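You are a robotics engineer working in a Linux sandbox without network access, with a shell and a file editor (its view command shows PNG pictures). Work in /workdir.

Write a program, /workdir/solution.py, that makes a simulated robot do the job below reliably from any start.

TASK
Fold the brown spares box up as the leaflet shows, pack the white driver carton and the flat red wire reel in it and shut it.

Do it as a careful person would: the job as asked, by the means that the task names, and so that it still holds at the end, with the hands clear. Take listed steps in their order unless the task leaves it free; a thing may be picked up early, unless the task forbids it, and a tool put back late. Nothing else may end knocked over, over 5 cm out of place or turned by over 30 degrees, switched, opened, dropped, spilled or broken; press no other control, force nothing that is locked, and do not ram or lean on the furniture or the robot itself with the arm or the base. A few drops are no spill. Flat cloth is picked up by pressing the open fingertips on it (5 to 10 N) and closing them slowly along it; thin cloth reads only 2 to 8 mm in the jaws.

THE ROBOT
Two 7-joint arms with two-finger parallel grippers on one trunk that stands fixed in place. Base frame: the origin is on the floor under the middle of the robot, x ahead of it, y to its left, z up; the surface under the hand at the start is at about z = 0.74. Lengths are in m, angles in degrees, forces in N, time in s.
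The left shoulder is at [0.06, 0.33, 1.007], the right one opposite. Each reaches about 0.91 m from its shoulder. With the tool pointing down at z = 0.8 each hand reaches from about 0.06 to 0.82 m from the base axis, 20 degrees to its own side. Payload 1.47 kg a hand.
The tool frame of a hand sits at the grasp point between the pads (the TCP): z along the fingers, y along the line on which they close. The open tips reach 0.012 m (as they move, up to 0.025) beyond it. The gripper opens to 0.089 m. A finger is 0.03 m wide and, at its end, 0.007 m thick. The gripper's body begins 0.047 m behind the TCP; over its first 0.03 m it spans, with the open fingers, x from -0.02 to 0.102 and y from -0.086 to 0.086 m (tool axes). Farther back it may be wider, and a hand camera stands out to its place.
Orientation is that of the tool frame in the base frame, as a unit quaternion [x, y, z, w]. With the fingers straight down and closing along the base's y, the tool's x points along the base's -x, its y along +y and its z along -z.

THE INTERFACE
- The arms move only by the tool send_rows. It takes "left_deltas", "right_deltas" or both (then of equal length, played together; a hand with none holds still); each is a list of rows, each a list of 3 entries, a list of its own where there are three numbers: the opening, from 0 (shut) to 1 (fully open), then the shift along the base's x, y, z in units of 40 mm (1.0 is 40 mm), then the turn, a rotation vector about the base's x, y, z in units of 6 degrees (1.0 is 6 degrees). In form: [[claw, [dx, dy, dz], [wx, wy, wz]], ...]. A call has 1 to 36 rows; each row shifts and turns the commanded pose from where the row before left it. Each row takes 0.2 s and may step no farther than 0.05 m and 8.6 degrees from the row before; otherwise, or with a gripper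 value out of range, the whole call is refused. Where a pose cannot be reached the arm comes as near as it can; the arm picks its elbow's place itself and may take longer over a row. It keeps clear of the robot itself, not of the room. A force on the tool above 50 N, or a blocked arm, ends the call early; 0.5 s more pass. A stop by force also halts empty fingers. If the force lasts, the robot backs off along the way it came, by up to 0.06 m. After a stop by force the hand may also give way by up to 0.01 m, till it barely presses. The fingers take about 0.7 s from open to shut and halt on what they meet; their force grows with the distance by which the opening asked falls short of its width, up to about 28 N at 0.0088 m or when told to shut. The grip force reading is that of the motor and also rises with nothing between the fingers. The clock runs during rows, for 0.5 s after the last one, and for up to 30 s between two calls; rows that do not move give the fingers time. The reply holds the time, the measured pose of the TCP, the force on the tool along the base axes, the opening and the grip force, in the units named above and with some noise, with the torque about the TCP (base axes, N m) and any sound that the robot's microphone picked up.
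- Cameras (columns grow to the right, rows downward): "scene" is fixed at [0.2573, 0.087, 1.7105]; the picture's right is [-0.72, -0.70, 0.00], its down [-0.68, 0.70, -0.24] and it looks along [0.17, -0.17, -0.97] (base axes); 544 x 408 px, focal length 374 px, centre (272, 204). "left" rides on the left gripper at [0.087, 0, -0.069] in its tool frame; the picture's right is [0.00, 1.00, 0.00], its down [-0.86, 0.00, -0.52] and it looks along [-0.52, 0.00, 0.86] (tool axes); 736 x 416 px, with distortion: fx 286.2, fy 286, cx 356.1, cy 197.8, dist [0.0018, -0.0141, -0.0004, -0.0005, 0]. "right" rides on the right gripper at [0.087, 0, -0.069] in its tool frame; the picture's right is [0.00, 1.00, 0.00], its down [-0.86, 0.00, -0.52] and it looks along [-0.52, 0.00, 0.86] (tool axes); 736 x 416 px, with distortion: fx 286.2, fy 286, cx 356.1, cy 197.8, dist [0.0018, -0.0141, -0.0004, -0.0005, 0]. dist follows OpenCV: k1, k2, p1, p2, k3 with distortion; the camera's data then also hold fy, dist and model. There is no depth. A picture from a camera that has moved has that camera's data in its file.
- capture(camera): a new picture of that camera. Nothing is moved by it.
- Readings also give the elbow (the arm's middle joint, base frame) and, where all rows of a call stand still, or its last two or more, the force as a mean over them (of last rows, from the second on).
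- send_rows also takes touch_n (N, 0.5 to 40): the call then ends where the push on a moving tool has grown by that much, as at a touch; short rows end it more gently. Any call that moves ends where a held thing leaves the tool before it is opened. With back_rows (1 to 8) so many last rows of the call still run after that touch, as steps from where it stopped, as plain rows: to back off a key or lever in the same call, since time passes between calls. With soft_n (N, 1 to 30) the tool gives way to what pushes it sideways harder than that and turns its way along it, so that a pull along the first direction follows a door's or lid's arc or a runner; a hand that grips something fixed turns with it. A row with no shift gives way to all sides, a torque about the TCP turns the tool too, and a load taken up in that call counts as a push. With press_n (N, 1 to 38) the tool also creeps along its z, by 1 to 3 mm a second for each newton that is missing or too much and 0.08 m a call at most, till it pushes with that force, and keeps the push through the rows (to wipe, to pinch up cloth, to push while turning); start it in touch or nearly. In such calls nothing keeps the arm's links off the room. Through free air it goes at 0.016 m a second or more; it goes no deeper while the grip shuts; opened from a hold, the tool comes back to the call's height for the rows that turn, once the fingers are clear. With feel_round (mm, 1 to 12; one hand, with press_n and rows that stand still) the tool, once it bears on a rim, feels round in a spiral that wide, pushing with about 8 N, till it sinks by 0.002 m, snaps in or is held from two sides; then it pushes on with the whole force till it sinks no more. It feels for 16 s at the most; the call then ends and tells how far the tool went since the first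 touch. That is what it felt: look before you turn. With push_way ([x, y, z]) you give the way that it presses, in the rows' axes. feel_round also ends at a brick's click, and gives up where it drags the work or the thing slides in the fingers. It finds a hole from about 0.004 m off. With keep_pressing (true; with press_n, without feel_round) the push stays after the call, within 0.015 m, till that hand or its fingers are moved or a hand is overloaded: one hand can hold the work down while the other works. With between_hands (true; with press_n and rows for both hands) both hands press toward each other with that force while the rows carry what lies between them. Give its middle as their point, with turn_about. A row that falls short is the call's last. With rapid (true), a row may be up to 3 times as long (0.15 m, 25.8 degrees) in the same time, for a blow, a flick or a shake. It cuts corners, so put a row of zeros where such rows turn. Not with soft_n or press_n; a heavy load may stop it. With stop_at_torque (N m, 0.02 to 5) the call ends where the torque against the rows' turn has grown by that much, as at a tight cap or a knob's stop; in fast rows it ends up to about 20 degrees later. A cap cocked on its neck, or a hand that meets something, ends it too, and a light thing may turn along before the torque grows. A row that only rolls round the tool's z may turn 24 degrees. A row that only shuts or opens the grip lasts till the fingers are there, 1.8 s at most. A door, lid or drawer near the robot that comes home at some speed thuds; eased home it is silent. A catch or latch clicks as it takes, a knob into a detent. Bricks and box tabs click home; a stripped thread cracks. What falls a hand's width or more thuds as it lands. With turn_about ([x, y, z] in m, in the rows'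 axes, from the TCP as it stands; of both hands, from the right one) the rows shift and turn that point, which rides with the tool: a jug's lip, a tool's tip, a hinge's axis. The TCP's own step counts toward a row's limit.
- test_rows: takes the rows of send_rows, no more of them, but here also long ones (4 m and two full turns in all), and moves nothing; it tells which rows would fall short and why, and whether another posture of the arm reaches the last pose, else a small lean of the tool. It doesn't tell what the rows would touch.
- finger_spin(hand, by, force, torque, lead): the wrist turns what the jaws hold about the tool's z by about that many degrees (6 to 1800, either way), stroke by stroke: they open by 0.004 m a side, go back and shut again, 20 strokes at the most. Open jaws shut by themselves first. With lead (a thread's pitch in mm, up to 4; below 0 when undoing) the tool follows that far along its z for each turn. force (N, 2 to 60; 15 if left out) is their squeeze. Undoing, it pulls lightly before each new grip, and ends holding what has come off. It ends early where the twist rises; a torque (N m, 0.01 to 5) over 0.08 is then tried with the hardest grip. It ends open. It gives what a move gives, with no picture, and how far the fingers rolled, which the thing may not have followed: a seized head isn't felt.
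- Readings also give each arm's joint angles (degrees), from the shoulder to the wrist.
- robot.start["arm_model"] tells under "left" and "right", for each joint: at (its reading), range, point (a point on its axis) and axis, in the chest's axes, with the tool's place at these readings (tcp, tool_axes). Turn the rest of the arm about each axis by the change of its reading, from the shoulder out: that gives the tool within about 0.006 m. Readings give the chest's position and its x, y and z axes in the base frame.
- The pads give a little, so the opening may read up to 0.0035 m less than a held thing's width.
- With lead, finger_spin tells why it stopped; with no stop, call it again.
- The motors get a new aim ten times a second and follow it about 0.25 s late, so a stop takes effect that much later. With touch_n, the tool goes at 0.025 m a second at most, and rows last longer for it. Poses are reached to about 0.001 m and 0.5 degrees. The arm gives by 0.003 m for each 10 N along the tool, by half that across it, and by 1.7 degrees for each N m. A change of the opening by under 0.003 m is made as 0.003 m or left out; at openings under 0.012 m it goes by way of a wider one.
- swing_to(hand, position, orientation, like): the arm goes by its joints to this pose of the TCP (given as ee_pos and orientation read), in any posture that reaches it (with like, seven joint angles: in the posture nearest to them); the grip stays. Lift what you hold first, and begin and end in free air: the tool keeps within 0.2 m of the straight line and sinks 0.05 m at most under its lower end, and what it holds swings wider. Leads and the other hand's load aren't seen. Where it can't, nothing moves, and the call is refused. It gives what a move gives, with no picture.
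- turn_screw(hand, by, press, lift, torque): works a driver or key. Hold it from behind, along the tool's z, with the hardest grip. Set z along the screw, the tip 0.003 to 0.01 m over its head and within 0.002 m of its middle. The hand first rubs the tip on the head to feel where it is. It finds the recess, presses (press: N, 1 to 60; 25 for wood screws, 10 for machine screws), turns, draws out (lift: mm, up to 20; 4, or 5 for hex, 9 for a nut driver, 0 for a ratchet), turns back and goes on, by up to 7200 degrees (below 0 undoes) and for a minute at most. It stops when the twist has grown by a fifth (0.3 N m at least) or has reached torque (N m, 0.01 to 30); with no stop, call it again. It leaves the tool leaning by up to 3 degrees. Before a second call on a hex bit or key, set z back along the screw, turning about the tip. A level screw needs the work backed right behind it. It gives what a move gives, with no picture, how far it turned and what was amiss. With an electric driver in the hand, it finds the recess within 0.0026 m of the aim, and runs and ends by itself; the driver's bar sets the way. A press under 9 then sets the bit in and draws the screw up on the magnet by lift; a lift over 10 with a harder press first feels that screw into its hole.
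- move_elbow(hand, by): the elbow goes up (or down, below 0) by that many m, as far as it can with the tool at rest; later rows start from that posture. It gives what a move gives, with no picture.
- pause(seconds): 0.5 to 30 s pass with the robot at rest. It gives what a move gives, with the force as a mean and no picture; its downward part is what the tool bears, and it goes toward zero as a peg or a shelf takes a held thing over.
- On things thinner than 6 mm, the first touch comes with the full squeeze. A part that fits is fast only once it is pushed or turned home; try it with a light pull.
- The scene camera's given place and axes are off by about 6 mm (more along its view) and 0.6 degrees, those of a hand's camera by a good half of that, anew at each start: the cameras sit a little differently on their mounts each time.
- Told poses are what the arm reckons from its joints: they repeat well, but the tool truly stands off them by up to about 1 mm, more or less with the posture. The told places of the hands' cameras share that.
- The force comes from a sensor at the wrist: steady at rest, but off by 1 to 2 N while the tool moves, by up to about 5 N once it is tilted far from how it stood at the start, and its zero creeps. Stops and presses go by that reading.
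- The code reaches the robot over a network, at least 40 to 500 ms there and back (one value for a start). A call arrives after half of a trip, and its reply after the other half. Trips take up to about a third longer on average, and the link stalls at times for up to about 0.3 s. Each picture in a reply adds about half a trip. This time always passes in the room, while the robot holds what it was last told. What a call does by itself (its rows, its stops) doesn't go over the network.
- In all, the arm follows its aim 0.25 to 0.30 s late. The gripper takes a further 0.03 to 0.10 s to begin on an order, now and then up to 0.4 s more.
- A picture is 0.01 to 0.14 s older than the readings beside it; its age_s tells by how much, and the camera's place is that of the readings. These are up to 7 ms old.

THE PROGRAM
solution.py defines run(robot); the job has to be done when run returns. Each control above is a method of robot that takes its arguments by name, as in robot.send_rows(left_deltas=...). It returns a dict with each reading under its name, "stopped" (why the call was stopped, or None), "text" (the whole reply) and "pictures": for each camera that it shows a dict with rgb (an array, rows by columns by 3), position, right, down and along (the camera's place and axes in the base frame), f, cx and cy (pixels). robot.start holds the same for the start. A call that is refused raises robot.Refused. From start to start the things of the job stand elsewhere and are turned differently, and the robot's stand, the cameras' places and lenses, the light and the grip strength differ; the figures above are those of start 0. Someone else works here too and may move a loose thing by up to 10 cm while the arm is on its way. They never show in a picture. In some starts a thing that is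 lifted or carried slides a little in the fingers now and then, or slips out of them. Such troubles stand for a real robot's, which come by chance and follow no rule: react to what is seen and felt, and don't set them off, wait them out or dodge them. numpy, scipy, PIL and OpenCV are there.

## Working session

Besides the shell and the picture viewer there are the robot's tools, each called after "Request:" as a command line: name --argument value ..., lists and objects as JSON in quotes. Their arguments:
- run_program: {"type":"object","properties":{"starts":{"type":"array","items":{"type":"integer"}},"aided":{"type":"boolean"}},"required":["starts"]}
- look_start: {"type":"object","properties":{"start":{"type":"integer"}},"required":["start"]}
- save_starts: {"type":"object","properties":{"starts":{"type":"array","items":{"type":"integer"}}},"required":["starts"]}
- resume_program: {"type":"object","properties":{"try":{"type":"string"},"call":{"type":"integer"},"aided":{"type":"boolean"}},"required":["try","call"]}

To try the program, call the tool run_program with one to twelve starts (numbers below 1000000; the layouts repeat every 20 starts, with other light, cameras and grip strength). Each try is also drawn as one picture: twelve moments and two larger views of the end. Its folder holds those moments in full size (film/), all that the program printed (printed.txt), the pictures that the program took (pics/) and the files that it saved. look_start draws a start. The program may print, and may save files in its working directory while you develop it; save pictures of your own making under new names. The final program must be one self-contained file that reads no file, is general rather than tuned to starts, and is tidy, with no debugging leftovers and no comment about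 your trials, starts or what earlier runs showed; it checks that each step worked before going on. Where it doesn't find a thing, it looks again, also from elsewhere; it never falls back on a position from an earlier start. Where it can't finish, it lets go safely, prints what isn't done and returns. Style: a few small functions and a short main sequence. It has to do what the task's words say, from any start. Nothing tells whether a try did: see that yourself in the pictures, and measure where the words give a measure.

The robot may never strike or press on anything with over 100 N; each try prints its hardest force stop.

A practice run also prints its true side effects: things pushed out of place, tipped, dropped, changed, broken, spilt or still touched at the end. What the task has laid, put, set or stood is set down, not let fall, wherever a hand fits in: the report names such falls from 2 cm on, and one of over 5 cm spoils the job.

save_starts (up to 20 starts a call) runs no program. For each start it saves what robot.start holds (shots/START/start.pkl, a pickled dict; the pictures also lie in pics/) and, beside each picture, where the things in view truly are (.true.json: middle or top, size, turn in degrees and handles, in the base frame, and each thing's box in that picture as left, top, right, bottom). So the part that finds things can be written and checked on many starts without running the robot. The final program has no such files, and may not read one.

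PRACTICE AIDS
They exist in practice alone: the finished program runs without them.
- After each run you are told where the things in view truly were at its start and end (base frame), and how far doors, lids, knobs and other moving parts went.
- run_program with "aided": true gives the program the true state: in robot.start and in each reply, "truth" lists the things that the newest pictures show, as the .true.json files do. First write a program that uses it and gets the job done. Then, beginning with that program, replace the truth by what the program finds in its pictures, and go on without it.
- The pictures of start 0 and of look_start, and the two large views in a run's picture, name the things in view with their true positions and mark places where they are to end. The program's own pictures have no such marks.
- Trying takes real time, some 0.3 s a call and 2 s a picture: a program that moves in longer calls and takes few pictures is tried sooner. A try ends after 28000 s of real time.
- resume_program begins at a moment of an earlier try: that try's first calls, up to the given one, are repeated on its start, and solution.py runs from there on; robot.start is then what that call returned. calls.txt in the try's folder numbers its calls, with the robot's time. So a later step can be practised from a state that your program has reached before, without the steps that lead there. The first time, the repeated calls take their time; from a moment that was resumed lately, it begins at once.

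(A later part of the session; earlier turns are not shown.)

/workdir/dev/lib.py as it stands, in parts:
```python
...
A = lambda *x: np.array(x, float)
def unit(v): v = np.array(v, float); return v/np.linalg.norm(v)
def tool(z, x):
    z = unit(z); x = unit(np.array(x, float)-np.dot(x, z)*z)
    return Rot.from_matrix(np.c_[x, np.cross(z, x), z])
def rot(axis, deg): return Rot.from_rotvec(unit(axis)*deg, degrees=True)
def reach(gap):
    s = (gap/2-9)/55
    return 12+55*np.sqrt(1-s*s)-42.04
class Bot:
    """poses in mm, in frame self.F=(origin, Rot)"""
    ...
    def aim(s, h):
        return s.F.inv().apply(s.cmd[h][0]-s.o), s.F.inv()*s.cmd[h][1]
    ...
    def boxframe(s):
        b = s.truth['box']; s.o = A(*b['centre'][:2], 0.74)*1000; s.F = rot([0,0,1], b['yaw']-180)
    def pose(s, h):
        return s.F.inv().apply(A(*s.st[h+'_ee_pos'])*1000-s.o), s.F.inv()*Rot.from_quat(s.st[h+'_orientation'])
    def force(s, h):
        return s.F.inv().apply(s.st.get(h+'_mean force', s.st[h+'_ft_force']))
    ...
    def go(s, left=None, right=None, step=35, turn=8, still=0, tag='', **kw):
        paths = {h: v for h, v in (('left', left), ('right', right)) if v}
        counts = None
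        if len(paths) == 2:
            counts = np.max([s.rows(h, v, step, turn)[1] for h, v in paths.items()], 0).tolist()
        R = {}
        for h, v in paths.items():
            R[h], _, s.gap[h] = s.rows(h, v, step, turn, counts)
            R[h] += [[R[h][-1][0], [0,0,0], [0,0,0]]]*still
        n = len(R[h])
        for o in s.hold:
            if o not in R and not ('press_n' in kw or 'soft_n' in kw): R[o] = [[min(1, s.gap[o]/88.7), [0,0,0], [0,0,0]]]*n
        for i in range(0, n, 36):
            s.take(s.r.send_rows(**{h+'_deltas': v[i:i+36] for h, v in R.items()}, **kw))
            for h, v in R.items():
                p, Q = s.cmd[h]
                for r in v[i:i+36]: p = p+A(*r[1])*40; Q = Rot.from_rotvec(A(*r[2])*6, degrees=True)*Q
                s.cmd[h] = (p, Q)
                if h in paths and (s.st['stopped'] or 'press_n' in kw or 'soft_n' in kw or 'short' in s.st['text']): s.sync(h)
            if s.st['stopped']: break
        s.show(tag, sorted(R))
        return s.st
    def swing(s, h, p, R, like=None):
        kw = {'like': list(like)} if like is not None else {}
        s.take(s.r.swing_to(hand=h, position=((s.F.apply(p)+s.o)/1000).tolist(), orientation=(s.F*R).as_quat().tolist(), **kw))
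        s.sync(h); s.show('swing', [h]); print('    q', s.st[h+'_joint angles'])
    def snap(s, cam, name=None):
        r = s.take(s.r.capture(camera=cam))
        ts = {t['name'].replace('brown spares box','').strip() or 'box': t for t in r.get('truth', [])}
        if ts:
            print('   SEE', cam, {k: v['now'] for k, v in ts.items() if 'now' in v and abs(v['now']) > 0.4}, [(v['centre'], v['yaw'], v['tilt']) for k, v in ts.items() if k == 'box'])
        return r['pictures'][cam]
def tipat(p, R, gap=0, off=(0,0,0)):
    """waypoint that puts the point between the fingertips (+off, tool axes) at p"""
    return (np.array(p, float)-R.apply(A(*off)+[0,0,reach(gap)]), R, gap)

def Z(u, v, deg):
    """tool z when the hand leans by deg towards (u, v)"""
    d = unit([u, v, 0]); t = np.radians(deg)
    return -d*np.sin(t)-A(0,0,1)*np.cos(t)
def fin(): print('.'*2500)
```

```bash
cd /workdir; ./last
```

```text
runs/009_start0
    q [-22.9, -2.7, -9.7, 138.2, -2.6, 44.2, -31.5]
narrow 0 [ 397.8 -563.1    0.6] [-0.6  0.4  2.5]
narrow 10 [ 399.8 -560.1    0.2] [-0.8  0.3  2.5]
narrow 20 [ 399.6 -560.4    0.4] [-1.8 -0.5  2.9]
narrow 45 [ 400.2 -559.2    0.6] [-0.8  0.8  3.2]
back 10 [ 400.2 -559.7   -0.1] [-0.8  0.4  2.5]
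back 20 [ 407.9 -535.8   11.2] [-0.2  0.1 -0.2]
back 30 [ 413.7 -510.8   13.4] [-0.4  0.2 -0.4]
back 45 [ 420.2 -492.9   15.5] [-0.3  0.3 -0.1]
back 55 [ 424.1 -476.    17. ] [0.1 0.5 0. ]
back 1 [ 408.3 -507.4    2.4] [ 0.   0.3 -0.4]
back 2 [ 409.3 -554.5    1.5] [ 0.1 -0.8  2.1]
back 3 [ 409.6 -574.5    1. ] [-0.3 -0.3  0.8]
back 5 [ 412.7 -582.9    0.8] [-0.1 -1.2  1.9]
back 8 [ 413.2 -584.3    0.8] [-0.5 -0.2  0.5]
back 12 [ 414.3 -585.1    0.6] [-0.2 -0.4  0.2]
back 20 [ 415.1 -586.2    0.7] [-0.3 -0.  -0.3]
back 30 [ 416.9 -587.     0.4] [-0.1 -0.1 -0.2]
back 38 [ 418.5 -586.9    0.4] [ 0.3 -0.4  0.8]
back 44 [ 419.3 -586.7    0.4] [-1.  -0.9  2.1]
back 50 [ 421.  -586.7    0.3] [ 0.   0.1 -0.3]
back 56 [ 421.8 -586.9    0.7] [-0.3 -0.2 -0.2]
narrow 1 [ 450.3 -561.7    0.8] [-0.1  0.  -0.2]
narrow 2 [ 466.8 -548.4    1.2] [0.  1.6 2.5]
narrow 3 [ 468.5 -547.4    1.6] [-0.8  1.9  2. ]
narrow 5 [ 469.  -549.1    2.1] [-0.3  0.2  0.2]
narrow 10 [ 472.3 -548.4    2.2] [0.1 1.2 0.2]
narrow 30 [ 475.4 -547.9    2.4] [0.3 0.8 0.2]
narrow 45 [ 478.1 -547.9    2.7] [ 0.2  0.8 -0.1]
narrow 56 [ 481.6 -548.1    2.8] [-0.3  0.3 -0. ]
```

```bash
cd /workdir; cat > film <<'EOF'
#!/usr/bin/env python3
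import sys,glob,cv2,numpy as np,re
d=sorted(glob.glob('/workdir/runs/*'),key=lambda s:int(re.search(r'runs/(\d+)',s).group(1)))[-1] if len(sys.argv)<2 else glob.glob('/workdir/runs/'+sys.argv[1]+'*')[0]
fs=sorted(glob.glob(d+'/film/*.png')); ims=[cv2.imread(f) for f in fs]
print(d,ims[0].shape)
EOF
chmod +x film; ./film; python3 -c "
import cv2,numpy as np,glob
fs=sorted(glob.glob('runs/009_start0/film/*.png'));print(fs)
cv2.imwrite('tmp/a.png',np.hstack([cv2.imread(fs[i]) for i in (3,5)]+[cv2.imread('shots/7/pics/000_scene.png')]))"
```

```text
/workdir/runs/009_start0 (400, 640, 3)
['runs/009_start0/film/00_0s.png', 'runs/009_start0/film/01_17s.png', 'runs/009_start0/film/02_35s.png', 'runs/009_start0/film/03_46s.png', 'runs/009_start0/film/04_62s.png', 'runs/009_start0/film/05_78s.png', 'runs/009_start0/film/06_95s.png', 'runs/009_start0/film/07_113s.png', 'runs/009_start0/film/08_134s.png', 'runs/009_start0/film/09_150s.png', 'runs/009_start0/film/10_178s.png', 'runs/009_start0/film/11_206s.png']Traceback (most recent call last):
  File "<string>", line 4, in <module>
    cv2.imwrite('tmp/a.png',np.hstack([cv2.imread(fs[i]) for i in (3,5)]+[cv2.imread('shots/7/pics/000_scene.png')]))
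                            ~~~~~~~~~^^^^^^^^^^^^^^^^^^^^^^^^^^^^^^^^^^^^^^^^^^^^^^^^^^^^^^^^^^^^^^^^^^^^^^^^^^^^^^^
    return _nx.concatenate(arrs, 1, dtype=dtype, casting=casting)
           ~~~~~~~~~~~~~~~^^^^^^^^^^^^^^^^^^^^^^^^^^^^^^^^^^^^^^^
ValueError: all the input array dimensions except for the concatenation axis must match exactly, but along dimension 0, the array at index 0 has size 400 and the array at index 2 has size 408
```

View /workdir/tmp/a.png

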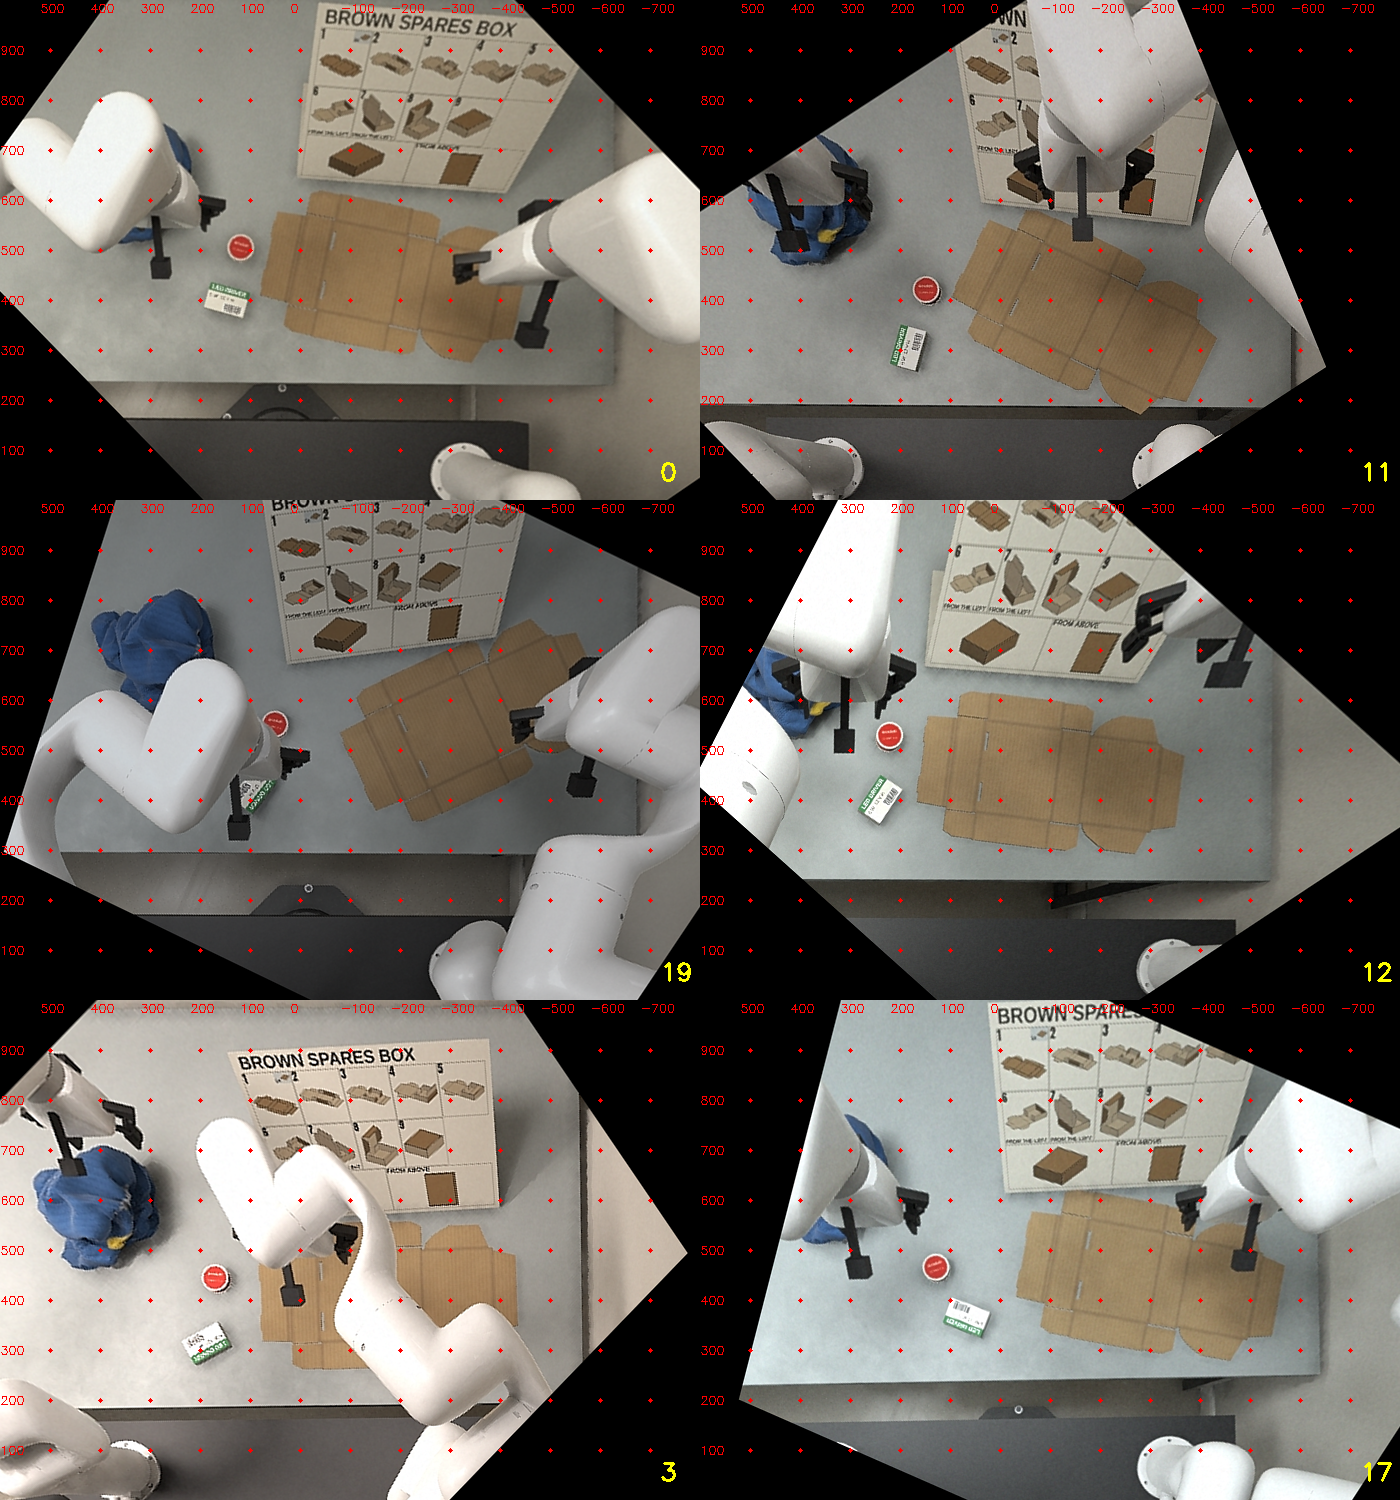

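```bash
cd /workdir; python3 -c "
import cv2,numpy as np,glob
fs=sorted(glob.glob('runs/009_start0/film/*.png'))
cv2.imwrite('tmp/a.png',np.hstack([cv2.imread(fs[i]) for i in (3,5)]))"
```

```text
(no output)
```

View /workdir/tmp/a.png

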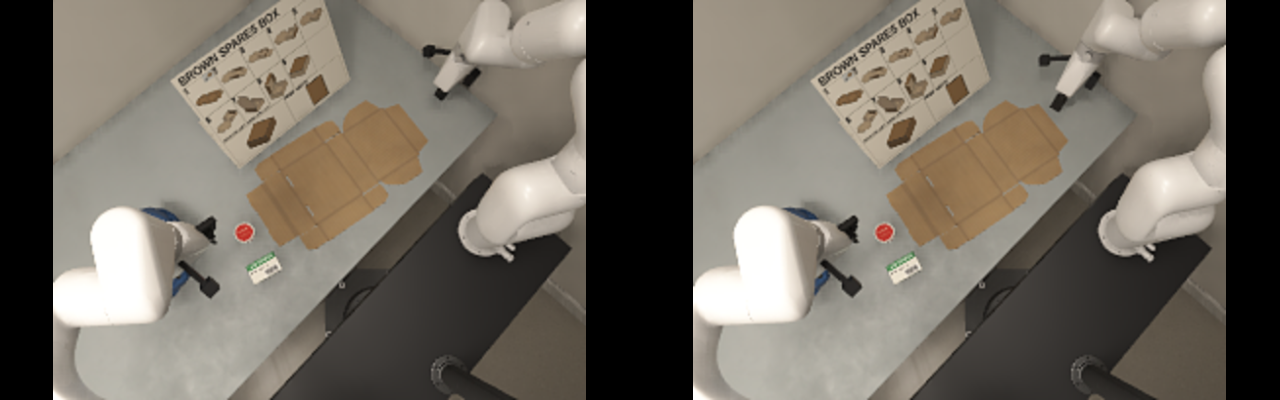

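```bash
cd /workdir; cat > dev/e3.py <<'EOF'
def run(robot):
    b = Bot(robot); b.o = A(0,0,740)
    h = 'left'
    def show(*a, **k):
        if 'short' in b.st['text'] or (b.st['stopped'] and 'as was asked' not in b.st['stopped']):
            print(b.st['text']); raise SystemExit
    b.show = show
    def probe(R, gap, p0, d, off=(0,0,0), far=25):
        b.go(left=[tipat(p0, R, gap, off)], still=1)
        b.go(left=[tipat(A(*p0)+unit(d)*far, R, gap, off)], step=2, touch_n=4)
        b.go(left=[(b.pose(h)[0]+unit(d)*1.2, None, None)], still=3)
        p, Q = b.pose(h); r = p+Q.apply(A(*off)+[0,0,reach(gap)]), b.force(h)
        b.go(left=[tipat(p0, R, gap, off)])
        return r
    R = tool([0,0,-1],[0,-1,0]); Y = 620
    b.swing(h, *tipat([330,Y,200], R)[:2])
    b.go(left=[tipat([330,Y,60], R)], still=3)
    for a in (0,10,20,30,45,55):
        Q = rot([0,1,0], a)*R
        o = A(0,6,0)
        if Q.apply(o)[2] > 0: o = -o
        b.go(left=[tipat([330,Y,30], Q, 0, o)])
        print('tilt back', a, *probe(Q, 0, [330,Y,5], [0,0,-1], o))
        b.go(left=[tipat([330,Y,30], Q, 0, o)])
    for name, Q in (('back', R), ('narrow', tool([0,0,-1],[1,0,0]))):
        b.go(left=[tipat([200,Y,30], Q)])
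        for d in (1,2,3,5,8,12,20,30,38,44,50,56) if name == 'back' else (1,2,3,5,10,30,45,56):
            x = 215-(d*0.8 if name == 'back' else 8)
            print(name, d, *probe(Q, 0, [x,Y,-d], [1,0,0], far=55))
        b.go(left=[tipat([170,Y,30], Q)])
    fin()
EOF
./mk e3
```

```text
(no output)
```

Request:
run_program --starts '[0]'

```text
start 0: the program ran to its end; ended at 223 s after 122 calls; force stops 0; side effects: none; picture: runs/010_start0/film.png
truly, at the start (base frame, m): brown spares box middle [0.463, -0.128, 0.741], turned 169.0 degrees; white driver carton middle [0.403, 0.142, 0.748], turned -105.0 degrees; brown spares box inside top [0.462, -0.13, 0.743], turned 169.0 degrees; flat red wire reel middle [0.507, 0.115, 0.748], turned -106.0 degrees; blue workshop t-shirt middle [0.628, 0.308, 0.784], its own corners (two of the hem, then the upper outer ends) [[0.722, 0.316, 0.744], [0.618, 0.289, 0.742], [0.708, 0.437, 0.752], [0.697, 0.248, 0.741]], the middle of its top edge [0.517, 0.34, 0.744], 12% lying open; brown spares box inner wall middle [0.495, 0.034, 0.741], turned to -0.0 degrees (shut 90.0, open 0.0); brown spares box wall top middle [0.489, 0.005, 0.741], turned to -0.0 degrees (shut 90.0, open 0.0); brown spares box back wall middle [0.443, -0.23, 0.741], turned to -0.0 degrees (shut 90.0, open 0.0); brown spares box right back ear middle [0.326, -0.206, 0.741], turned to 0.0 degrees (shut 90.0, open 0.0); brown spares box lid middle [0.423, -0.327, 0.741], turned to 0.0 degrees (shut 90.0, open 0.0); brown spares box front wall middle [0.483, -0.026, 0.741], turned to -0.0 degrees (shut 90.0, open 0.0); brown spares box right lid wing middle [0.317, -0.31, 0.741], turned to 0.0 degrees (shut 90.0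, open 0.0); brown spares box right front ear middle [0.366, -0.004, 0.741], turned to -0.0 degrees (shut 90.0, open 0.0); brown spares box right side middle [0.346, -0.105, 0.741], turned to -0.0 degrees (shut 90.0, open 0.0); brown spares box left back ear middle [0.56, -0.252, 0.741], turned to 0.0 degrees (shut 90.0, open 0.0); brown spares box left lid wing middle [0.529, -0.352, 0.741], turned to 0.0 degrees (shut 90.0, open 0.0)
truly, at the end (base frame, m): brown spares box middle [0.463, -0.128, 0.741], turned 169.0 degrees; white driver carton middle [0.403, 0.142, 0.748], turned -105.0 degrees; brown spares box inside top [0.462, -0.13, 0.743], turned 169.0 degrees; flat red wire reel middle [0.507, 0.115, 0.748], turned -106.0 degrees; brown spares box back wall middle [0.443, -0.23, 0.741], turned to -0.0 degrees (shut 90.0, open 0.0); brown spares box right back ear middle [0.326, -0.206, 0.741], turned to 0.0 degrees (shut 90.0, open 0.0); brown spares box lid middle [0.423, -0.327, 0.741], turned to 0.0 degrees (shut 90.0, open 0.0); brown spares box right lid wing middle [0.317, -0.31, 0.741], turned to 0.0 degrees (shut 90.0, open 0.0); brown spares box right side middle [0.346, -0.105, 0.741], turned to -0.0 degrees (shut 90.0, open 0.0); brown spares box left back ear middle [0.56, -0.252, 0.741], turned to 0.0 degrees (shut 90.0, open 0.0); brown spares box left lid wing middle [0.529, -0.352, 0.741], turned to 0.0 degrees (shut 90.0, open 0.0); brown spares box lid flap middle [0.405, -0.42, 0.741], turned to 0.0 degrees (shut 90.0, open 0.0); brown spares box left side middle [0.58, -0.151, 0.741], turned to -0.0 degrees (shut 90.0, open 0.0); brown spares box front wall middle [0.483, -0.026, 0.741], turned to -0.0 degrees (shut 90.0, open 0.0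); brown spares box right front ear middle [0.366, -0.004, 0.741], turned to -0.0 degrees (shut 90.0, open 0.0); box leaflet middle [0.733, -0.211, 0.873], turned -94.0 degrees
truly, parts that move: brown spares box inner wall turns from 90 (shut) to 0 (open) degrees: -0 at the start, -0 to -0 on the way, -0 at the end; brown spares box wall top turns from 90 (shut) to 0 (open) degrees: -0 at the start, -0 to -0 on the way, -0 at the end; brown spares box back wall turns from 90 (shut) to 0 (open) degrees: -0 at the start, -0 to -0 on the way, -0 at the end; brown spares box right back ear turns from 90 (shut) to 0 (open) degrees: 0 at the start, 0 to 0 on the way, 0 at the end; brown spares box lid turns from 90 (shut) to 0 (open) degrees: 0 at the start, 0 to 0 on the way, 0 at the end; brown spares box front wall turns from 90 (shut) to 0 (open) degrees: -0 at the start, -0 to -0 on the way, -0 at the end; brown spares box right lid wing turns from 90 (shut) to 0 (open) degrees: 0 at the start, 0 to 0 on the way, 0 at the end; brown spares box right front ear turns from 90 (shut) to 0 (open) degrees: -0 at the start, -0 to -0 on the way, -0 at the end
.........................................................................................................................................................................................................................................................................................................................................................................................................................................................................................................................................................................................................................................................................................................................................................................................................................................................................................................................................................................................................................................................................................................................................................................................................................................................................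..........................................................................................................................................................................................................................................................................................................................................................................................................................................................................................................................................................................................................................................................................................................................................................................................................................................................................................................................................................................................................................................................................................................................................................................................................................................................................................................................
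```

```bash
cd /workdir; ./last
```

```text
runs/010_start0
    q [34.6, -45.8, -66.0, 128.9, -42.0, 77.7, -102.3]
tilt back 0 [330.2 620.1  -0.4] [-0.6 -0.1  2.9]
tilt back 10 [329.8 619.8  -0.6] [-0.6 -0.3  3. ]
tilt back 20 [329.9 619.8  -0.8] [-0.9 -0.2  2.9]
tilt back 30 [330.  620.   -1.1] [-1.  -0.2  2.9]
tilt back 45 [329.8 620.2  -0.8] [-1.1 -0.4  3.2]
tilt back 55 [330.4 620.    0.7] [-1.1 -0.4  3.2]
back 1 [234.  620.1  -0.8] [-3.4 -0.3  1.1]
back 2 [233.  619.9  -2.4] [-3.5 -0.1  1.4]
back 3 [233.  620.   -2.8] [-3.2 -0.1  1.2]
back 5 [232.7 619.8  -5. ] [-3.5 -0.1  1.1]
back 8 [232.2 619.1  -8.1] [-3.4 -0.5  1.4]
back 12 [226.2 620.3 -11.8] [-3.7 -0.3  1.4]
back 20 [226.1 619.8 -20.1] [-3.5 -0.7  1.1]
back 30 [225.8 619.8 -30.3] [-3.4 -0.5  1.3]
back 38 [225.9 620.1 -38.2] [-3.7 -0.7  1.5]
back 44 [222.9 620.3 -43.6] [-3.4 -0.6  1.2]
back 50 [217.2 619.8 -49.8] [-3.1 -0.6  1.2]
back 56 [211.6 619.8 -55.2] [-2.4  1.   1.1]
narrow 1 [224.  619.6  -0.8] [-3.7  0.3  1.5]
narrow 2 [224.  619.8  -1.8] [-3.5 -0.1  1.6]
narrow 3 [224.  619.9  -3.9] [-3.   0.5  0.3]
narrow 5 [224.  619.8  -4.9] [-3.2  0.   1.4]
narrow 10 [224.  619.7 -10.4] [-3.4 -0.3  1.4]
narrow 30 [224.  619.9 -30.2] [-3.5 -0.5  1.4]
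narrow 45 [223.7 619.9 -44.5] [-3.3 -0.8  0.9]
narrow 56 [224.1 620.  -56.3] [-3.2 -0.4  1. ]
```

```bash
cd /workdir; cat >> dev/lib.py <<'EOF'
def press(b, h, R, p, n=25, side=(0,0), gap=0):
    """hold down by position, with the sideways force set"""
    b.hold.discard(h)
    b.go(**{h: [tipat([p[0],p[1],p[2]+12], R, gap)]})
    b.go(**{h: [tipat([p[0],p[1],p[2]-8], R, gap)]}, step=2, touch_n=4)
    for i in range(3):
        e = b.force(h)-A(*side, n)
        b.go(**{h: [(b.aim(h)[0]+e*[0.15,0.15,0.33], None, None)]}, step=3, still=2)
    b.hold.add(h)
EOF
cat > dev/e2.py <<'EOF'
def run(robot):
    b = Bot(robot); b.boxframe()
    RL = tool(Z(0.3,1,20), [0,1,0])
    RR = tool(Z(-1,0,10), [0,-1,0]); gap = 25; off = (0,12.5,0)
    b.swing('right', *tipat([-150,-10,120], RR)[:2])
    b.swing('left', *tipat([20,20,120], RL)[:2])
    b.go(left=[tipat([20,20,30], RL)], right=[tipat([-152,-10,20], RR, gap, off)], still=3)
    b.go(right=[tipat([-152,-10,5], RR, gap, off)])
    b.go(right=[tipat([-152,-10,-3], RR, gap, off)], step=2, touch_n=4)
    z0 = (b.pose('right')[0]+RR.apply(A(*off)+[0,0,reach(gap)]))[2]; print(z0)
    press(b, 'left', RL, [20,20,8], 30, (3,0))
    T = lambda u, z, R=RR: tipat([u,-10,z], R, gap, off)
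    for u0 in np.arange(-145,-136,1.0):
        b.go(right=[T(u0,z0)], step=2, still=2, tag=f'push {u0}')
        if b.force('right')[0] < -7: break
    r = -91.5-u0
    for th0, th1 in ((0,10),(10,20),(20,30),(30,45)):
        b.go(right=[T(-91.5-r*np.cos(t),z0+r*np.sin(t)) for t in np.radians(np.linspace(th0,th1,5)[1:])], step=5, still=2, tag=f'lift {th1}')
        b.snap('right')
    b.go(right=[T(-160,40)], step=4, still=2)
    b.snap('right')
    fin()
EOF
./mk e2
```

```text
(no output)
```

Request:
run_program --starts '[0]' --aided true

```text
start 0: the program ran to its end; ended at 49 s after 26 calls; force stops 0; side effects: spares box is still touched; picture: runs/011_start0/film.png
truly, at the start (base frame, m): brown spares box middle [0.463, -0.128, 0.741], turned 169.0 degrees; white driver carton middle [0.403, 0.142, 0.748], turned -105.0 degrees; brown spares box inside top [0.462, -0.13, 0.743], turned 169.0 degrees; flat red wire reel middle [0.507, 0.115, 0.748], turned -106.0 degrees; blue workshop t-shirt middle [0.628, 0.308, 0.784], its own corners (two of the hem, then the upper outer ends) [[0.722, 0.316, 0.744], [0.618, 0.289, 0.742], [0.708, 0.437, 0.752], [0.697, 0.248, 0.741]], the middle of its top edge [0.517, 0.34, 0.744], 12% lying open; brown spares box inner wall middle [0.495, 0.034, 0.741], turned to -0.0 degrees (shut 90.0, open 0.0); brown spares box wall top middle [0.489, 0.005, 0.741], turned to -0.0 degrees (shut 90.0, open 0.0); brown spares box back wall middle [0.443, -0.23, 0.741], turned to -0.0 degrees (shut 90.0, open 0.0); brown spares box right back ear middle [0.326, -0.206, 0.741], turned to 0.0 degrees (shut 90.0, open 0.0); brown spares box lid middle [0.423, -0.327, 0.741], turned to 0.0 degrees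 (shut 90.0, open 0.0); brown spares box front wall middle [0.483, -0.026, 0.741], turned to -0.0 degrees (shut 90.0, open 0.0); brown spares box right lid wing middle [0.317, -0.31, 0.741], turned to 0.0 degrees (shut 90.0, open 0.0); brown spares box right front ear middle [0.366, -0.004, 0.741], turned to -0.0 degrees (shut 90.0, open 0.0); brown spares box right side middle [0.346, -0.105, 0.741], turned to -0.0 degrees (shut 90.0, open 0.0); brown spares box left back ear middle [0.56, -0.252, 0.741], turned to 0.0 degrees (shut 90.0, open 0.0); brown spares box left lid wing middle [0.529, -0.352, 0.741], turned to 0.0 degrees (shut 90.0, open 0.0)
truly, at the end (base frame, m): brown spares box middle [0.466, -0.129, 0.741], turned 169.0 degrees; white driver carton middle [0.403, 0.142, 0.748], turned -105.0 degrees; brown spares box inside top [0.466, -0.131, 0.743], turned 169.0 degrees; flat red wire reel middle [0.507, 0.115, 0.748], turned -106.0 degrees; brown spares box right side middle [0.349, -0.106, 0.743], turned to 4.0 degrees (shut 90.0, open 0.0); brown spares box front wall middle [0.486, -0.027, 0.741], turned to 0.0 degrees (shut 90.0, open 0.0); brown spares box left side middle [0.583, -0.152, 0.741], turned to 0.0 degrees (shut 90.0, open 0.0); brown spares box wall top middle [0.492, 0.003, 0.742], turned to -0.0 degrees (shut 90.0, open 0.0); brown spares box right back ear middle [0.33, -0.207, 0.743], turned to 0.0 degrees (shut 90.0, open 0.0); brown spares box left front ear middle [0.603, -0.051, 0.742], turned to 0.0 degrees (shut 90.0, open 0.0); brown spares box right front ear middle [0.369, -0.006, 0.743], turned to 0.0 degrees (shut 90.0, open 0.0); brown spares box back wall middle [0.446, -0.232, 0.741], turned to 0.0 degrees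 (shut 90.0, open 0.0); brown spares box inner wall middle [0.498, 0.033, 0.742], turned to -0.0 degrees (shut 90.0, open 0.0); brown spares box left back ear middle [0.563, -0.253, 0.742], turned to 0.0 degrees (shut 90.0, open 0.0); brown spares box right lid wing middle [0.321, -0.311, 0.742], turned to 0.0 degrees (shut 90.0, open 0.0); brown spares box lid middle [0.427, -0.329, 0.742], turned to -0.0 degrees (shut 90.0, open 0.0)
truly, parts that move: brown spares box inner wall turns from 90 (shut) to 0 (open) degrees: -0 at the start, -0 to -0 on the way, -0 at the end; brown spares box wall top turns from 90 (shut) to 0 (open) degrees: -0 at the start, -0 to -0 on the way, -0 at the end; brown spares box back wall turns from 90 (shut) to 0 (open) degrees: -0 at the start, -0 to -0 on the way, 0 at the end; brown spares box right back ear turns from 90 (shut) to 0 (open) degrees: 0 at the start, 0 to 0 on the way, 0 at the end; brown spares box lid turns from 90 (shut) to 0 (open) degrees: 0 at the start, 0 to 0 on the way, -0 at the end; brown spares box front wall turns from 90 (shut) to 0 (open) degrees: -0 at the start, -0 to -0 on the way, 0 at the end; brown spares box right lid wing turns from 90 (shut) to 0 (open) degrees: 0 at the start, 0 to 0 on the way, 0 at the end; brown spares box right front ear turns from 90 (shut) to 0 (open) degrees: -0 at the start, -0 to -0 on the way, 0 at the end
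................................................................................................................................................................................................................................................................................................................................................................................................................................................................................................................................................................................................................................................................................................................................................................................................................................................................................................................................................................................................................................................................................................................................................................................................................................................................................................................................................................................................................................................................................................................................................................................................................................................................................................................................................................................................................................................................................................................................................................................................................................................................................................................................................................................................................................................................................................................................................................................................................................................................................................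...................................................................................................
```

```bash
cd /workdir; ./last
```

```text
runs/011_start0
[5.7] swing | r tip[-152.   -10.3  131.8] F[-0.3  0.   0. ] g88.7
    q [-22.1, -57.0, 66.4, 152.5, 51.4, 61.3, 106.7]
[11.3] swing | l tip[ 21.4  23.6 131.3] F[0.3 0.2 0.6] g88.7
    q [61.4, 32.1, -27.9, 92.8, 40.0, 60.9, 96.7]
[13.4]  | l tip[19.8 20.4 29.8] F[ 0.1  0.2 -0.2] g0.0 | r tip[-140.2   -9.5   22.3] F[-0.   0.2 -0.4] g24.8
[14.5]  | r tip[-140.    -9.4    7.5] F[-0.1  0.1  0. ] g24.8
[16.2]  | r tip[-139.7  -10.     3.3] F[-0.4  0.4  0.4] g24.8 STOP stopped in row 4 (right hand): the force on the tool changed by as much as was asked; the 
1.1583792931993386
[17.3]  | l tip[20.4 19.9 19.9] F[-0.   0.2  0.3] g0.0
[20.0]  | l tip[20.4 20.2  7.6] F[-0.6  0.3  1.3] g0.0 STOP stopped in row 9 (left hand): the force on the tool changed by as much as was asked; the c
[22.1]  | l tip[20.9 20.2  7.1] F[-5.   3.3 14.9] g0.0
[23.8]  | l tip[21.  20.2  7. ] F[-6.3  3.6 22. ] g0.0
[25.5]  | l tip[21.1 20.2  6.9] F[-6.7  3.6 26.2] g0.0
[27.6] push -145.0 | l tip[21.2 20.2  6.9] F[-6.6  3.5 26.1] g0.0 | r tip[-134.    -9.9    3.5] F[-2.6 -0.7  0.4] g25.2
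[29.0] push -144.0 | l tip[21.2 20.1  6.9] F[-6.4  3.4 26.1] g0.0 | r tip[-133.8   -9.9    3.5] F[-3.2 -1.   0.3] g25.2
[30.5] push -143.0 | l tip[21.5 20.   7. ] F[-5.6  3.1 25.6] g0.0 | r tip[-132.9  -10.     3.3] F[-5.8 -1.7  1.3] g25.5
[32.0] push -142.0 | l tip[21.8 19.8  6.9] F[-5.   2.9 25.4] g0.0 | r tip[-132.6  -10.     3.3] F[-6.3 -1.7  1.6] g25.8
[33.5] push -141.0 | l tip[23.  19.8  6.9] F[-3.   2.1 24.5] g0.0 | r tip[-131.4  -10.3    3.2] F[-6.5 -1.1  1.5] g25.8
[35.0] push -140.0 | l tip[23.2 19.8  6.9] F[-2.6  1.9 24.2] g0.0 | r tip[-131.   -10.4    3.1] F[-8.3 -0.8  2.1] g25.8
[37.0] lift 10 | l tip[23.4 19.7  6.9] F[-2.2  1.8 24.1] g0.0 | r tip[-130.3  -10.4   10.4] F[-5.7 -1.2 -1.2] g25.8
   SEE right {'right side': 7.3} [([0.466, -0.129, 0.741], 169.0, 0)]
[39.7] lift 20 | l tip[23.7 19.6  7. ] F[-1.4  1.5 23.6] g0.0 | r tip[-128.   -10.7   18.2] F[-7.  -1.7 -2. ] g25.8
   SEE right {'right side': 15.7} [([0.466, -0.129, 0.741], 169.0, 0)]
[42.3] lift 30 | l tip[23.8 19.7  7. ] F[-1.4  1.5 23.8] g0.0 | r tip[-122.1   -9.5   28.1] F[ 0.  -0.1  0. ] g24.8
   SEE right {'right side': 3.9} [([0.466, -0.129, 0.741], 169.0, 0)]
[44.9] lift 45 | l tip[23.9 19.7  7. ] F[-1.3  1.5 23.7] g0.0 | r tip[-114.    -9.6   37.8] F[-0.4 -0.3 -0.2] g24.8
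   SEE right {'right side': 3.9} [([0.466, -0.129, 0.741], 169.0, 0)]
[48.6]  | l tip[23.9 19.7  7. ] F[-1.3  1.4 23.7] g0.0 | r tip[-147.7  -10.3   42. ] F[-0.1 -0.2 -0.1] g24.8
   SEE right {'right side': 4.0} [([0.466, -0.129, 0.741], 169.0, 0)]
```

```bash
cd /workdir; cat > dev/e2.py <<'EOF'
def run(robot):
    b = Bot(robot); b.o = A(463,-128,740); b.F = rot([0,0,1],-11)
    RL = tool(Z(0.3,1,20), [0,1,0])
    RR = tool(Z(-1,0,10), [0,-1,0]); gap = 25; off = (0,12.5,0); z0 = 1.1
    b.gap = {'left':0,'right':25}
    b.go(left=[(b.aim('left')[0]+[-4,2,-12], None, None)], step=3, still=2); b.hold.add('left')
    T = lambda u, z, R=RR: tipat([u,-10,z], R, gap, off)
    for u0 in np.arange(-145,-130,2.0):
        b.go(right=[T(u0,z0)], step=2, still=2, tag=f'push {u0}')
        if b.force('right')[0] < -11: break
    r = -91.5-u0
    def M(th):
        f = b.force('right'); t = np.radians(th)
        print('     tangential %.1f radial %.1f' % (-f[2]*np.cos(t)-f[0]*np.sin(t), -f[0]*np.cos(t)+f[2]*np.sin(t)))
    for th0, th1 in ((0,15),(15,30),(30,45),(45,60)):
        b.go(right=[T(-91.5-r*np.cos(t),z0+(r+4)*np.sin(t)) for t in np.radians(np.linspace(th0,th1,5)[1:])], step=5, still=2, tag=f'lift {th1}')
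        b.snap('right'); M(b.truth['right side']['now'])
    b.go(right=[(b.aim('right')[0]+[-6,0,6], None, None), T(-160,55)], step=4, still=2)
    b.snap('right')
    b.st = robot.pause(seconds=10)
    b.snap('right')
    fin()
EOF
./mk e2
```

```text
(no output)
```

Request:
resume_program --try "011_start0" --call 7 --aided true

```text
start 0: the program ran to its end; ended at 62 s after 21 calls; force stops 0; side effects: spares box is still touched; picture: runs/012_start0/film.png
truly, at the start (base frame, m): brown spares box middle [0.463, -0.128, 0.741], turned 169.0 degrees; white driver carton middle [0.403, 0.142, 0.748], turned -105.0 degrees; brown spares box inside top [0.462, -0.13, 0.743], turned 169.0 degrees; flat red wire reel middle [0.507, 0.115, 0.748], turned -106.0 degrees; blue workshop t-shirt middle [0.628, 0.308, 0.784], its own corners (two of the hem, then the upper outer ends) [[0.722, 0.316, 0.744], [0.618, 0.289, 0.742], [0.708, 0.437, 0.752], [0.697, 0.248, 0.741]], the middle of its top edge [0.517, 0.34, 0.744], 12% lying open; brown spares box inner wall middle [0.495, 0.034, 0.741], turned to -0.0 degrees (shut 90.0, open 0.0); brown spares box wall top middle [0.489, 0.005, 0.741], turned to -0.0 degrees (shut 90.0, open 0.0); brown spares box back wall middle [0.443, -0.23, 0.741], turned to -0.0 degrees (shut 90.0, open 0.0); brown spares box right back ear middle [0.326, -0.206, 0.741], turned to 0.0 degrees (shut 90.0, open 0.0); brown spares box lid middle [0.423, -0.327, 0.741], turned to 0.0 degrees (shut 90.0, open 0.0); brown spares box front wall middle [0.483, -0.026, 0.741], turned to -0.0 degrees (shut 90.0, open 0.0); brown spares box right lid wing middle [0.317, -0.31, 0.741], turned to 0.0 degrees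 (shut 90.0, open 0.0); brown spares box right front ear middle [0.366, -0.004, 0.741], turned to -0.0 degrees (shut 90.0, open 0.0); brown spares box right side middle [0.346, -0.105, 0.741], turned to -0.0 degrees (shut 90.0, open 0.0); brown spares box left back ear middle [0.56, -0.252, 0.741], turned to 0.0 degrees (shut 90.0, open 0.0); brown spares box left lid wing middle [0.529, -0.352, 0.741], turned to 0.0 degrees (shut 90.0, open 0.0)
truly, at the end (base frame, m): brown spares box middle [0.463, -0.128, 0.741], turned 169.0 degrees; white driver carton middle [0.403, 0.142, 0.748], turned -105.0 degrees; brown spares box inside top [0.463, -0.13, 0.743], turned 169.0 degrees; flat red wire reel middle [0.507, 0.115, 0.748], turned -106.0 degrees; brown spares box front wall middle [0.483, -0.026, 0.741], turned to 0.0 degrees (shut 90.0, open 0.0); brown spares box right side middle [0.346, -0.105, 0.741], turned to 0.0 degrees (shut 90.0, open 0.0); brown spares box left side middle [0.58, -0.151, 0.741], turned to 0.0 degrees (shut 90.0, open 0.0); brown spares box wall top middle [0.489, 0.004, 0.742], turned to -0.0 degrees (shut 90.0, open 0.0); brown spares box right back ear middle [0.326, -0.206, 0.742], turned to 0.1 degrees (shut 90.0, open 0.0); brown spares box left front ear middle [0.6, -0.051, 0.742], turned to 0.0 degrees (shut 90.0, open 0.0); brown spares box back wall middle [0.443, -0.231, 0.741], turned to 0.0 degrees (shut 90.0, open 0.0); brown spares box inner wall middle [0.495, 0.034, 0.742], turned to -0.0 degrees (shut 90.0, open 0.0); brown spares box right front ear middle [0.366, -0.004, 0.742], turned to 0.1 degrees (shut 90.0, open 0.0); brown spares box left back ear middle [0.56, -0.252, 0.742], turned to 0.0 degrees (shut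 90.0, open 0.0); brown spares box right lid wing middle [0.317, -0.31, 0.742], turned to -0.0 degrees (shut 90.0, open 0.0); brown spares box lid middle [0.424, -0.328, 0.742], turned to -0.0 degrees (shut 90.0, open 0.0)
truly, parts that move: brown spares box inner wall turns from 90 (shut) to 0 (open) degrees: -0 at the start, -0 to -0 on the way, -0 at the end; brown spares box wall top turns from 90 (shut) to 0 (open) degrees: -0 at the start, -0 to -0 on the way, -0 at the end; brown spares box back wall turns from 90 (shut) to 0 (open) degrees: -0 at the start, -0 to -0 on the way, 0 at the end; brown spares box right back ear turns from 90 (shut) to 0 (open) degrees: 0 at the start, 0 to 0.1 on the way, 0.1 at the end; brown spares box lid turns from 90 (shut) to 0 (open) degrees: 0 at the start, 0 to 0 on the way, -0 at the end; brown spares box front wall turns from 90 (shut) to 0 (open) degrees: -0 at the start, -0 to -0 on the way, 0 at the end; brown spares box right lid wing turns from 90 (shut) to 0 (open) degrees: 0 at the start, 0 to 0 on the way, -0 at the end; brown spares box right front ear turns from 90 (shut) to 0 (open) degrees: -0 at the start, -0 to 0.1 on the way, 0.1 at the end
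................................................................................................................................................................................................................................................................................................................................................................................................................................................................................................................................................................................................................................................................................................................................................................................................................................................................................................................................................................................................................................................................................................................................................................................................................................................................................................................................................................................................................................................................................................................................................................................................................................................................................................................................................................................................................................................................................................................................................................................................................................................................................................................................................................................................................................................................................................................................................................................................................................................................................................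...................................................................................................
```

```bash
cd /workdir; ./last
```

```text
runs/012_start0
[22.3]  | l tip[20.  20.8  7.2] F[-1.8  1.1 16.8] g0.0
[24.5] push -145.0 | l tip[20.  20.8  7.2] F[-1.9  1.1 17.1] g0.0 | r tip[-133.4   -9.8    5.3] F[-2.8 -1.1  3.2] g25.2
[26.1] push -143.0 | l tip[20.  20.8  7.2] F[-1.7  1.  17. ] g0.0 | r tip[-132.4   -9.5    5.5] F[-5.3 -1.3  6.8] g25.5
[27.6] push -141.0 | l tip[20.  20.8  7.2] F[-1.7  1.  17. ] g0.0 | r tip[-130.    -9.3    5.5] F[-4.5 -0.1  6.6] g25.5
[29.1] push -139.0 | l tip[20.  20.8  7.2] F[-1.8  1.  17.1] g0.0 | r tip[-127.5   -9.3    5.6] F[-3.3  0.3  5.7] g25.2
[30.8] push -137.0 | l tip[20.  20.8  7.2] F[-1.7  1.  17.1] g0.0 | r tip[-126.    -9.2    5.6] F[-3.6 -0.8  6. ] g25.2
[32.3] push -135.0 | l tip[20.  20.8  7.2] F[-1.7  1.  17.1] g0.0 | r tip[-123.9   -9.     5.8] F[-3.3  0.3  5.7] g25.2
[34.0] push -133.0 | l tip[20.  20.8  7.2] F[-1.6  0.9 17. ] g0.0 | r tip[-121.4   -8.8    5.6] F[-3.7 -0.5  5.7] g25.2
[35.5] push -131.0 | l tip[20.  20.8  7.2] F[-1.7  0.9 17. ] g0.0 | r tip[-119.1   -8.8    5.7] F[-3.5 -0.3  6. ] g25.2
[37.6] lift 15 | l tip[20.  20.8  7.2] F[-1.9  1.  17.2] g0.0 | r tip[-117.4   -9.4   14.6] F[-0.4 -0.3  0. ] g24.8
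   SEE right {} [([0.463, -0.128, 0.741], 169.0, 0)]
     tangential -0.0 radial 0.4
[40.2] lift 30 | l tip[20.1 20.8  7.2] F[-1.8  1.  17.2] g0.0 | r tip[-113.7   -9.9   24.9] F[-0.3 -0.1 -0.1] g24.8
   SEE right {} [([0.463, -0.128, 0.741], 169.0, 0)]
     tangential 0.1 radial 0.3
[42.9] lift 45 | l tip[20.1 20.8  7.2] F[-1.8  1.  17.2] g0.0 | r tip[-107.3   -9.6   34.2] F[-0.3  0.1  0. ] g24.8
   SEE right {} [([0.463, -0.128, 0.741], 169.0, 0)]
     tangential 0.0 radial 0.3
[45.5] lift 60 | l tip[20.1 20.8  7.2] F[-1.7  0.9 17.2] g0.0 | r tip[-99.  -10.1  40.7] F[-0.2  0.2 -0.1] g24.8
   SEE right {} [([0.463, -0.128, 0.741], 169.0, 0)]
     tangential 0.1 radial 0.2
[50.1]  | l tip[20.1 20.8  7.2] F[-1.7  0.9 17.2] g0.0 | r tip[-147.6  -10.1   56.7] F[-0.2 -0.1 -0.3] g24.8
   SEE right {} [([0.463, -0.128, 0.741], 169.0, 0)]
   SEE right {} [([0.463, -0.128, 0.741], 169.0, 0)]
```

```bash
cd /workdir; python3 - <<'EOF'
s=open('dev/lib.py').read()
s=s.replace("        s.show(tag, sorted(R))","""        if still >= 2 and not s.st['stopped'] and not kw:
            for h in R: print('#LOG', json.dumps([h, s.st[h+'_joint angles'], s.st[h+'_ee_pos'], s.st[h+'_orientation'], s.cmd[h][0].round(2).tolist(), s.cmd[h][1].as_quat().round(5).tolist(), s.st.get(h+'_mean force'), s.st[h+'_ft_torque'], s.gap[h]]))
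        s.show(tag, sorted(R))""")
s=s.replace("def fin(): print('.'*2500)","def fin(): print(' '*2500)")
open('dev/lib.py','w').write(s)
EOF
sed -i "s/grep -v '^\\\\.\\\\.\\\\.'/grep -v -e '^#LOG' -e '^ *\$'/" last; cat last
cat > dev/e2.py <<'EOF'
def run(robot):
    b = Bot(robot); b.o = A(463,-128,740); b.F = rot([0,0,1],-11)
    RL = tool(Z(0.3,1,20), [0,1,0])
    RR = tool(Z(-1,0,4), [0,-1,0]); gap = 60; off = (0,30,0); z0 = 0.6
    T = lambda u, z, R=RR: tipat([u,-10,z], R, gap, off)
    b.go(right=[T(-152,10)], still=2)
    b.go(left=[(b.aim('left')[0]+[-7,4,-20], None, None)], step=3, still=2); b.hold.add('left')
    b.go(right=[T(-150,-1)], step=3, still=2)
    for u0 in np.arange(-145,-130,2.0):
        b.go(right=[T(u0,-1-(u0+145)*0.25)], step=2, still=2, tag=f'push {u0}')
        if b.force('right')[0] < -13: break
    r = -91.5-u0
    def M(th):
        f = b.force('right'); t = np.radians(th)
        print('     tangential %.1f radial %.1f' % (-f[2]*np.cos(t)-f[0]*np.sin(t), -f[0]*np.cos(t)+f[2]*np.sin(t)))
    for th0, th1 in ((0,15),(15,30),(30,45),(45,60)):
        b.go(right=[T(-91.5-r*np.cos(t),z0+(r+4)*np.sin(t)) for t in np.radians(np.linspace(th0,th1,5)[1:])], step=5, still=2, tag=f'lift {th1}')
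        b.snap('right'); M(b.truth['right side']['now'])
    b.go(right=[(b.aim('right')[0]+[-6,0,6], None, None), T(-160,55)], step=4, still=2)
    b.snap('right')
    b.st = robot.pause(seconds=10)
    b.snap('right')
    fin()
EOF
./mk e2
```

```text
#!/bin/bash
cd /workdir; d=$(ls -d runs/* | sort -V | tail -1); echo $d; grep -v -e '^#LOG' -e '^ *$' $d/printed.txt | cut -c1-${2:-210} | tail -${1:-60}
```

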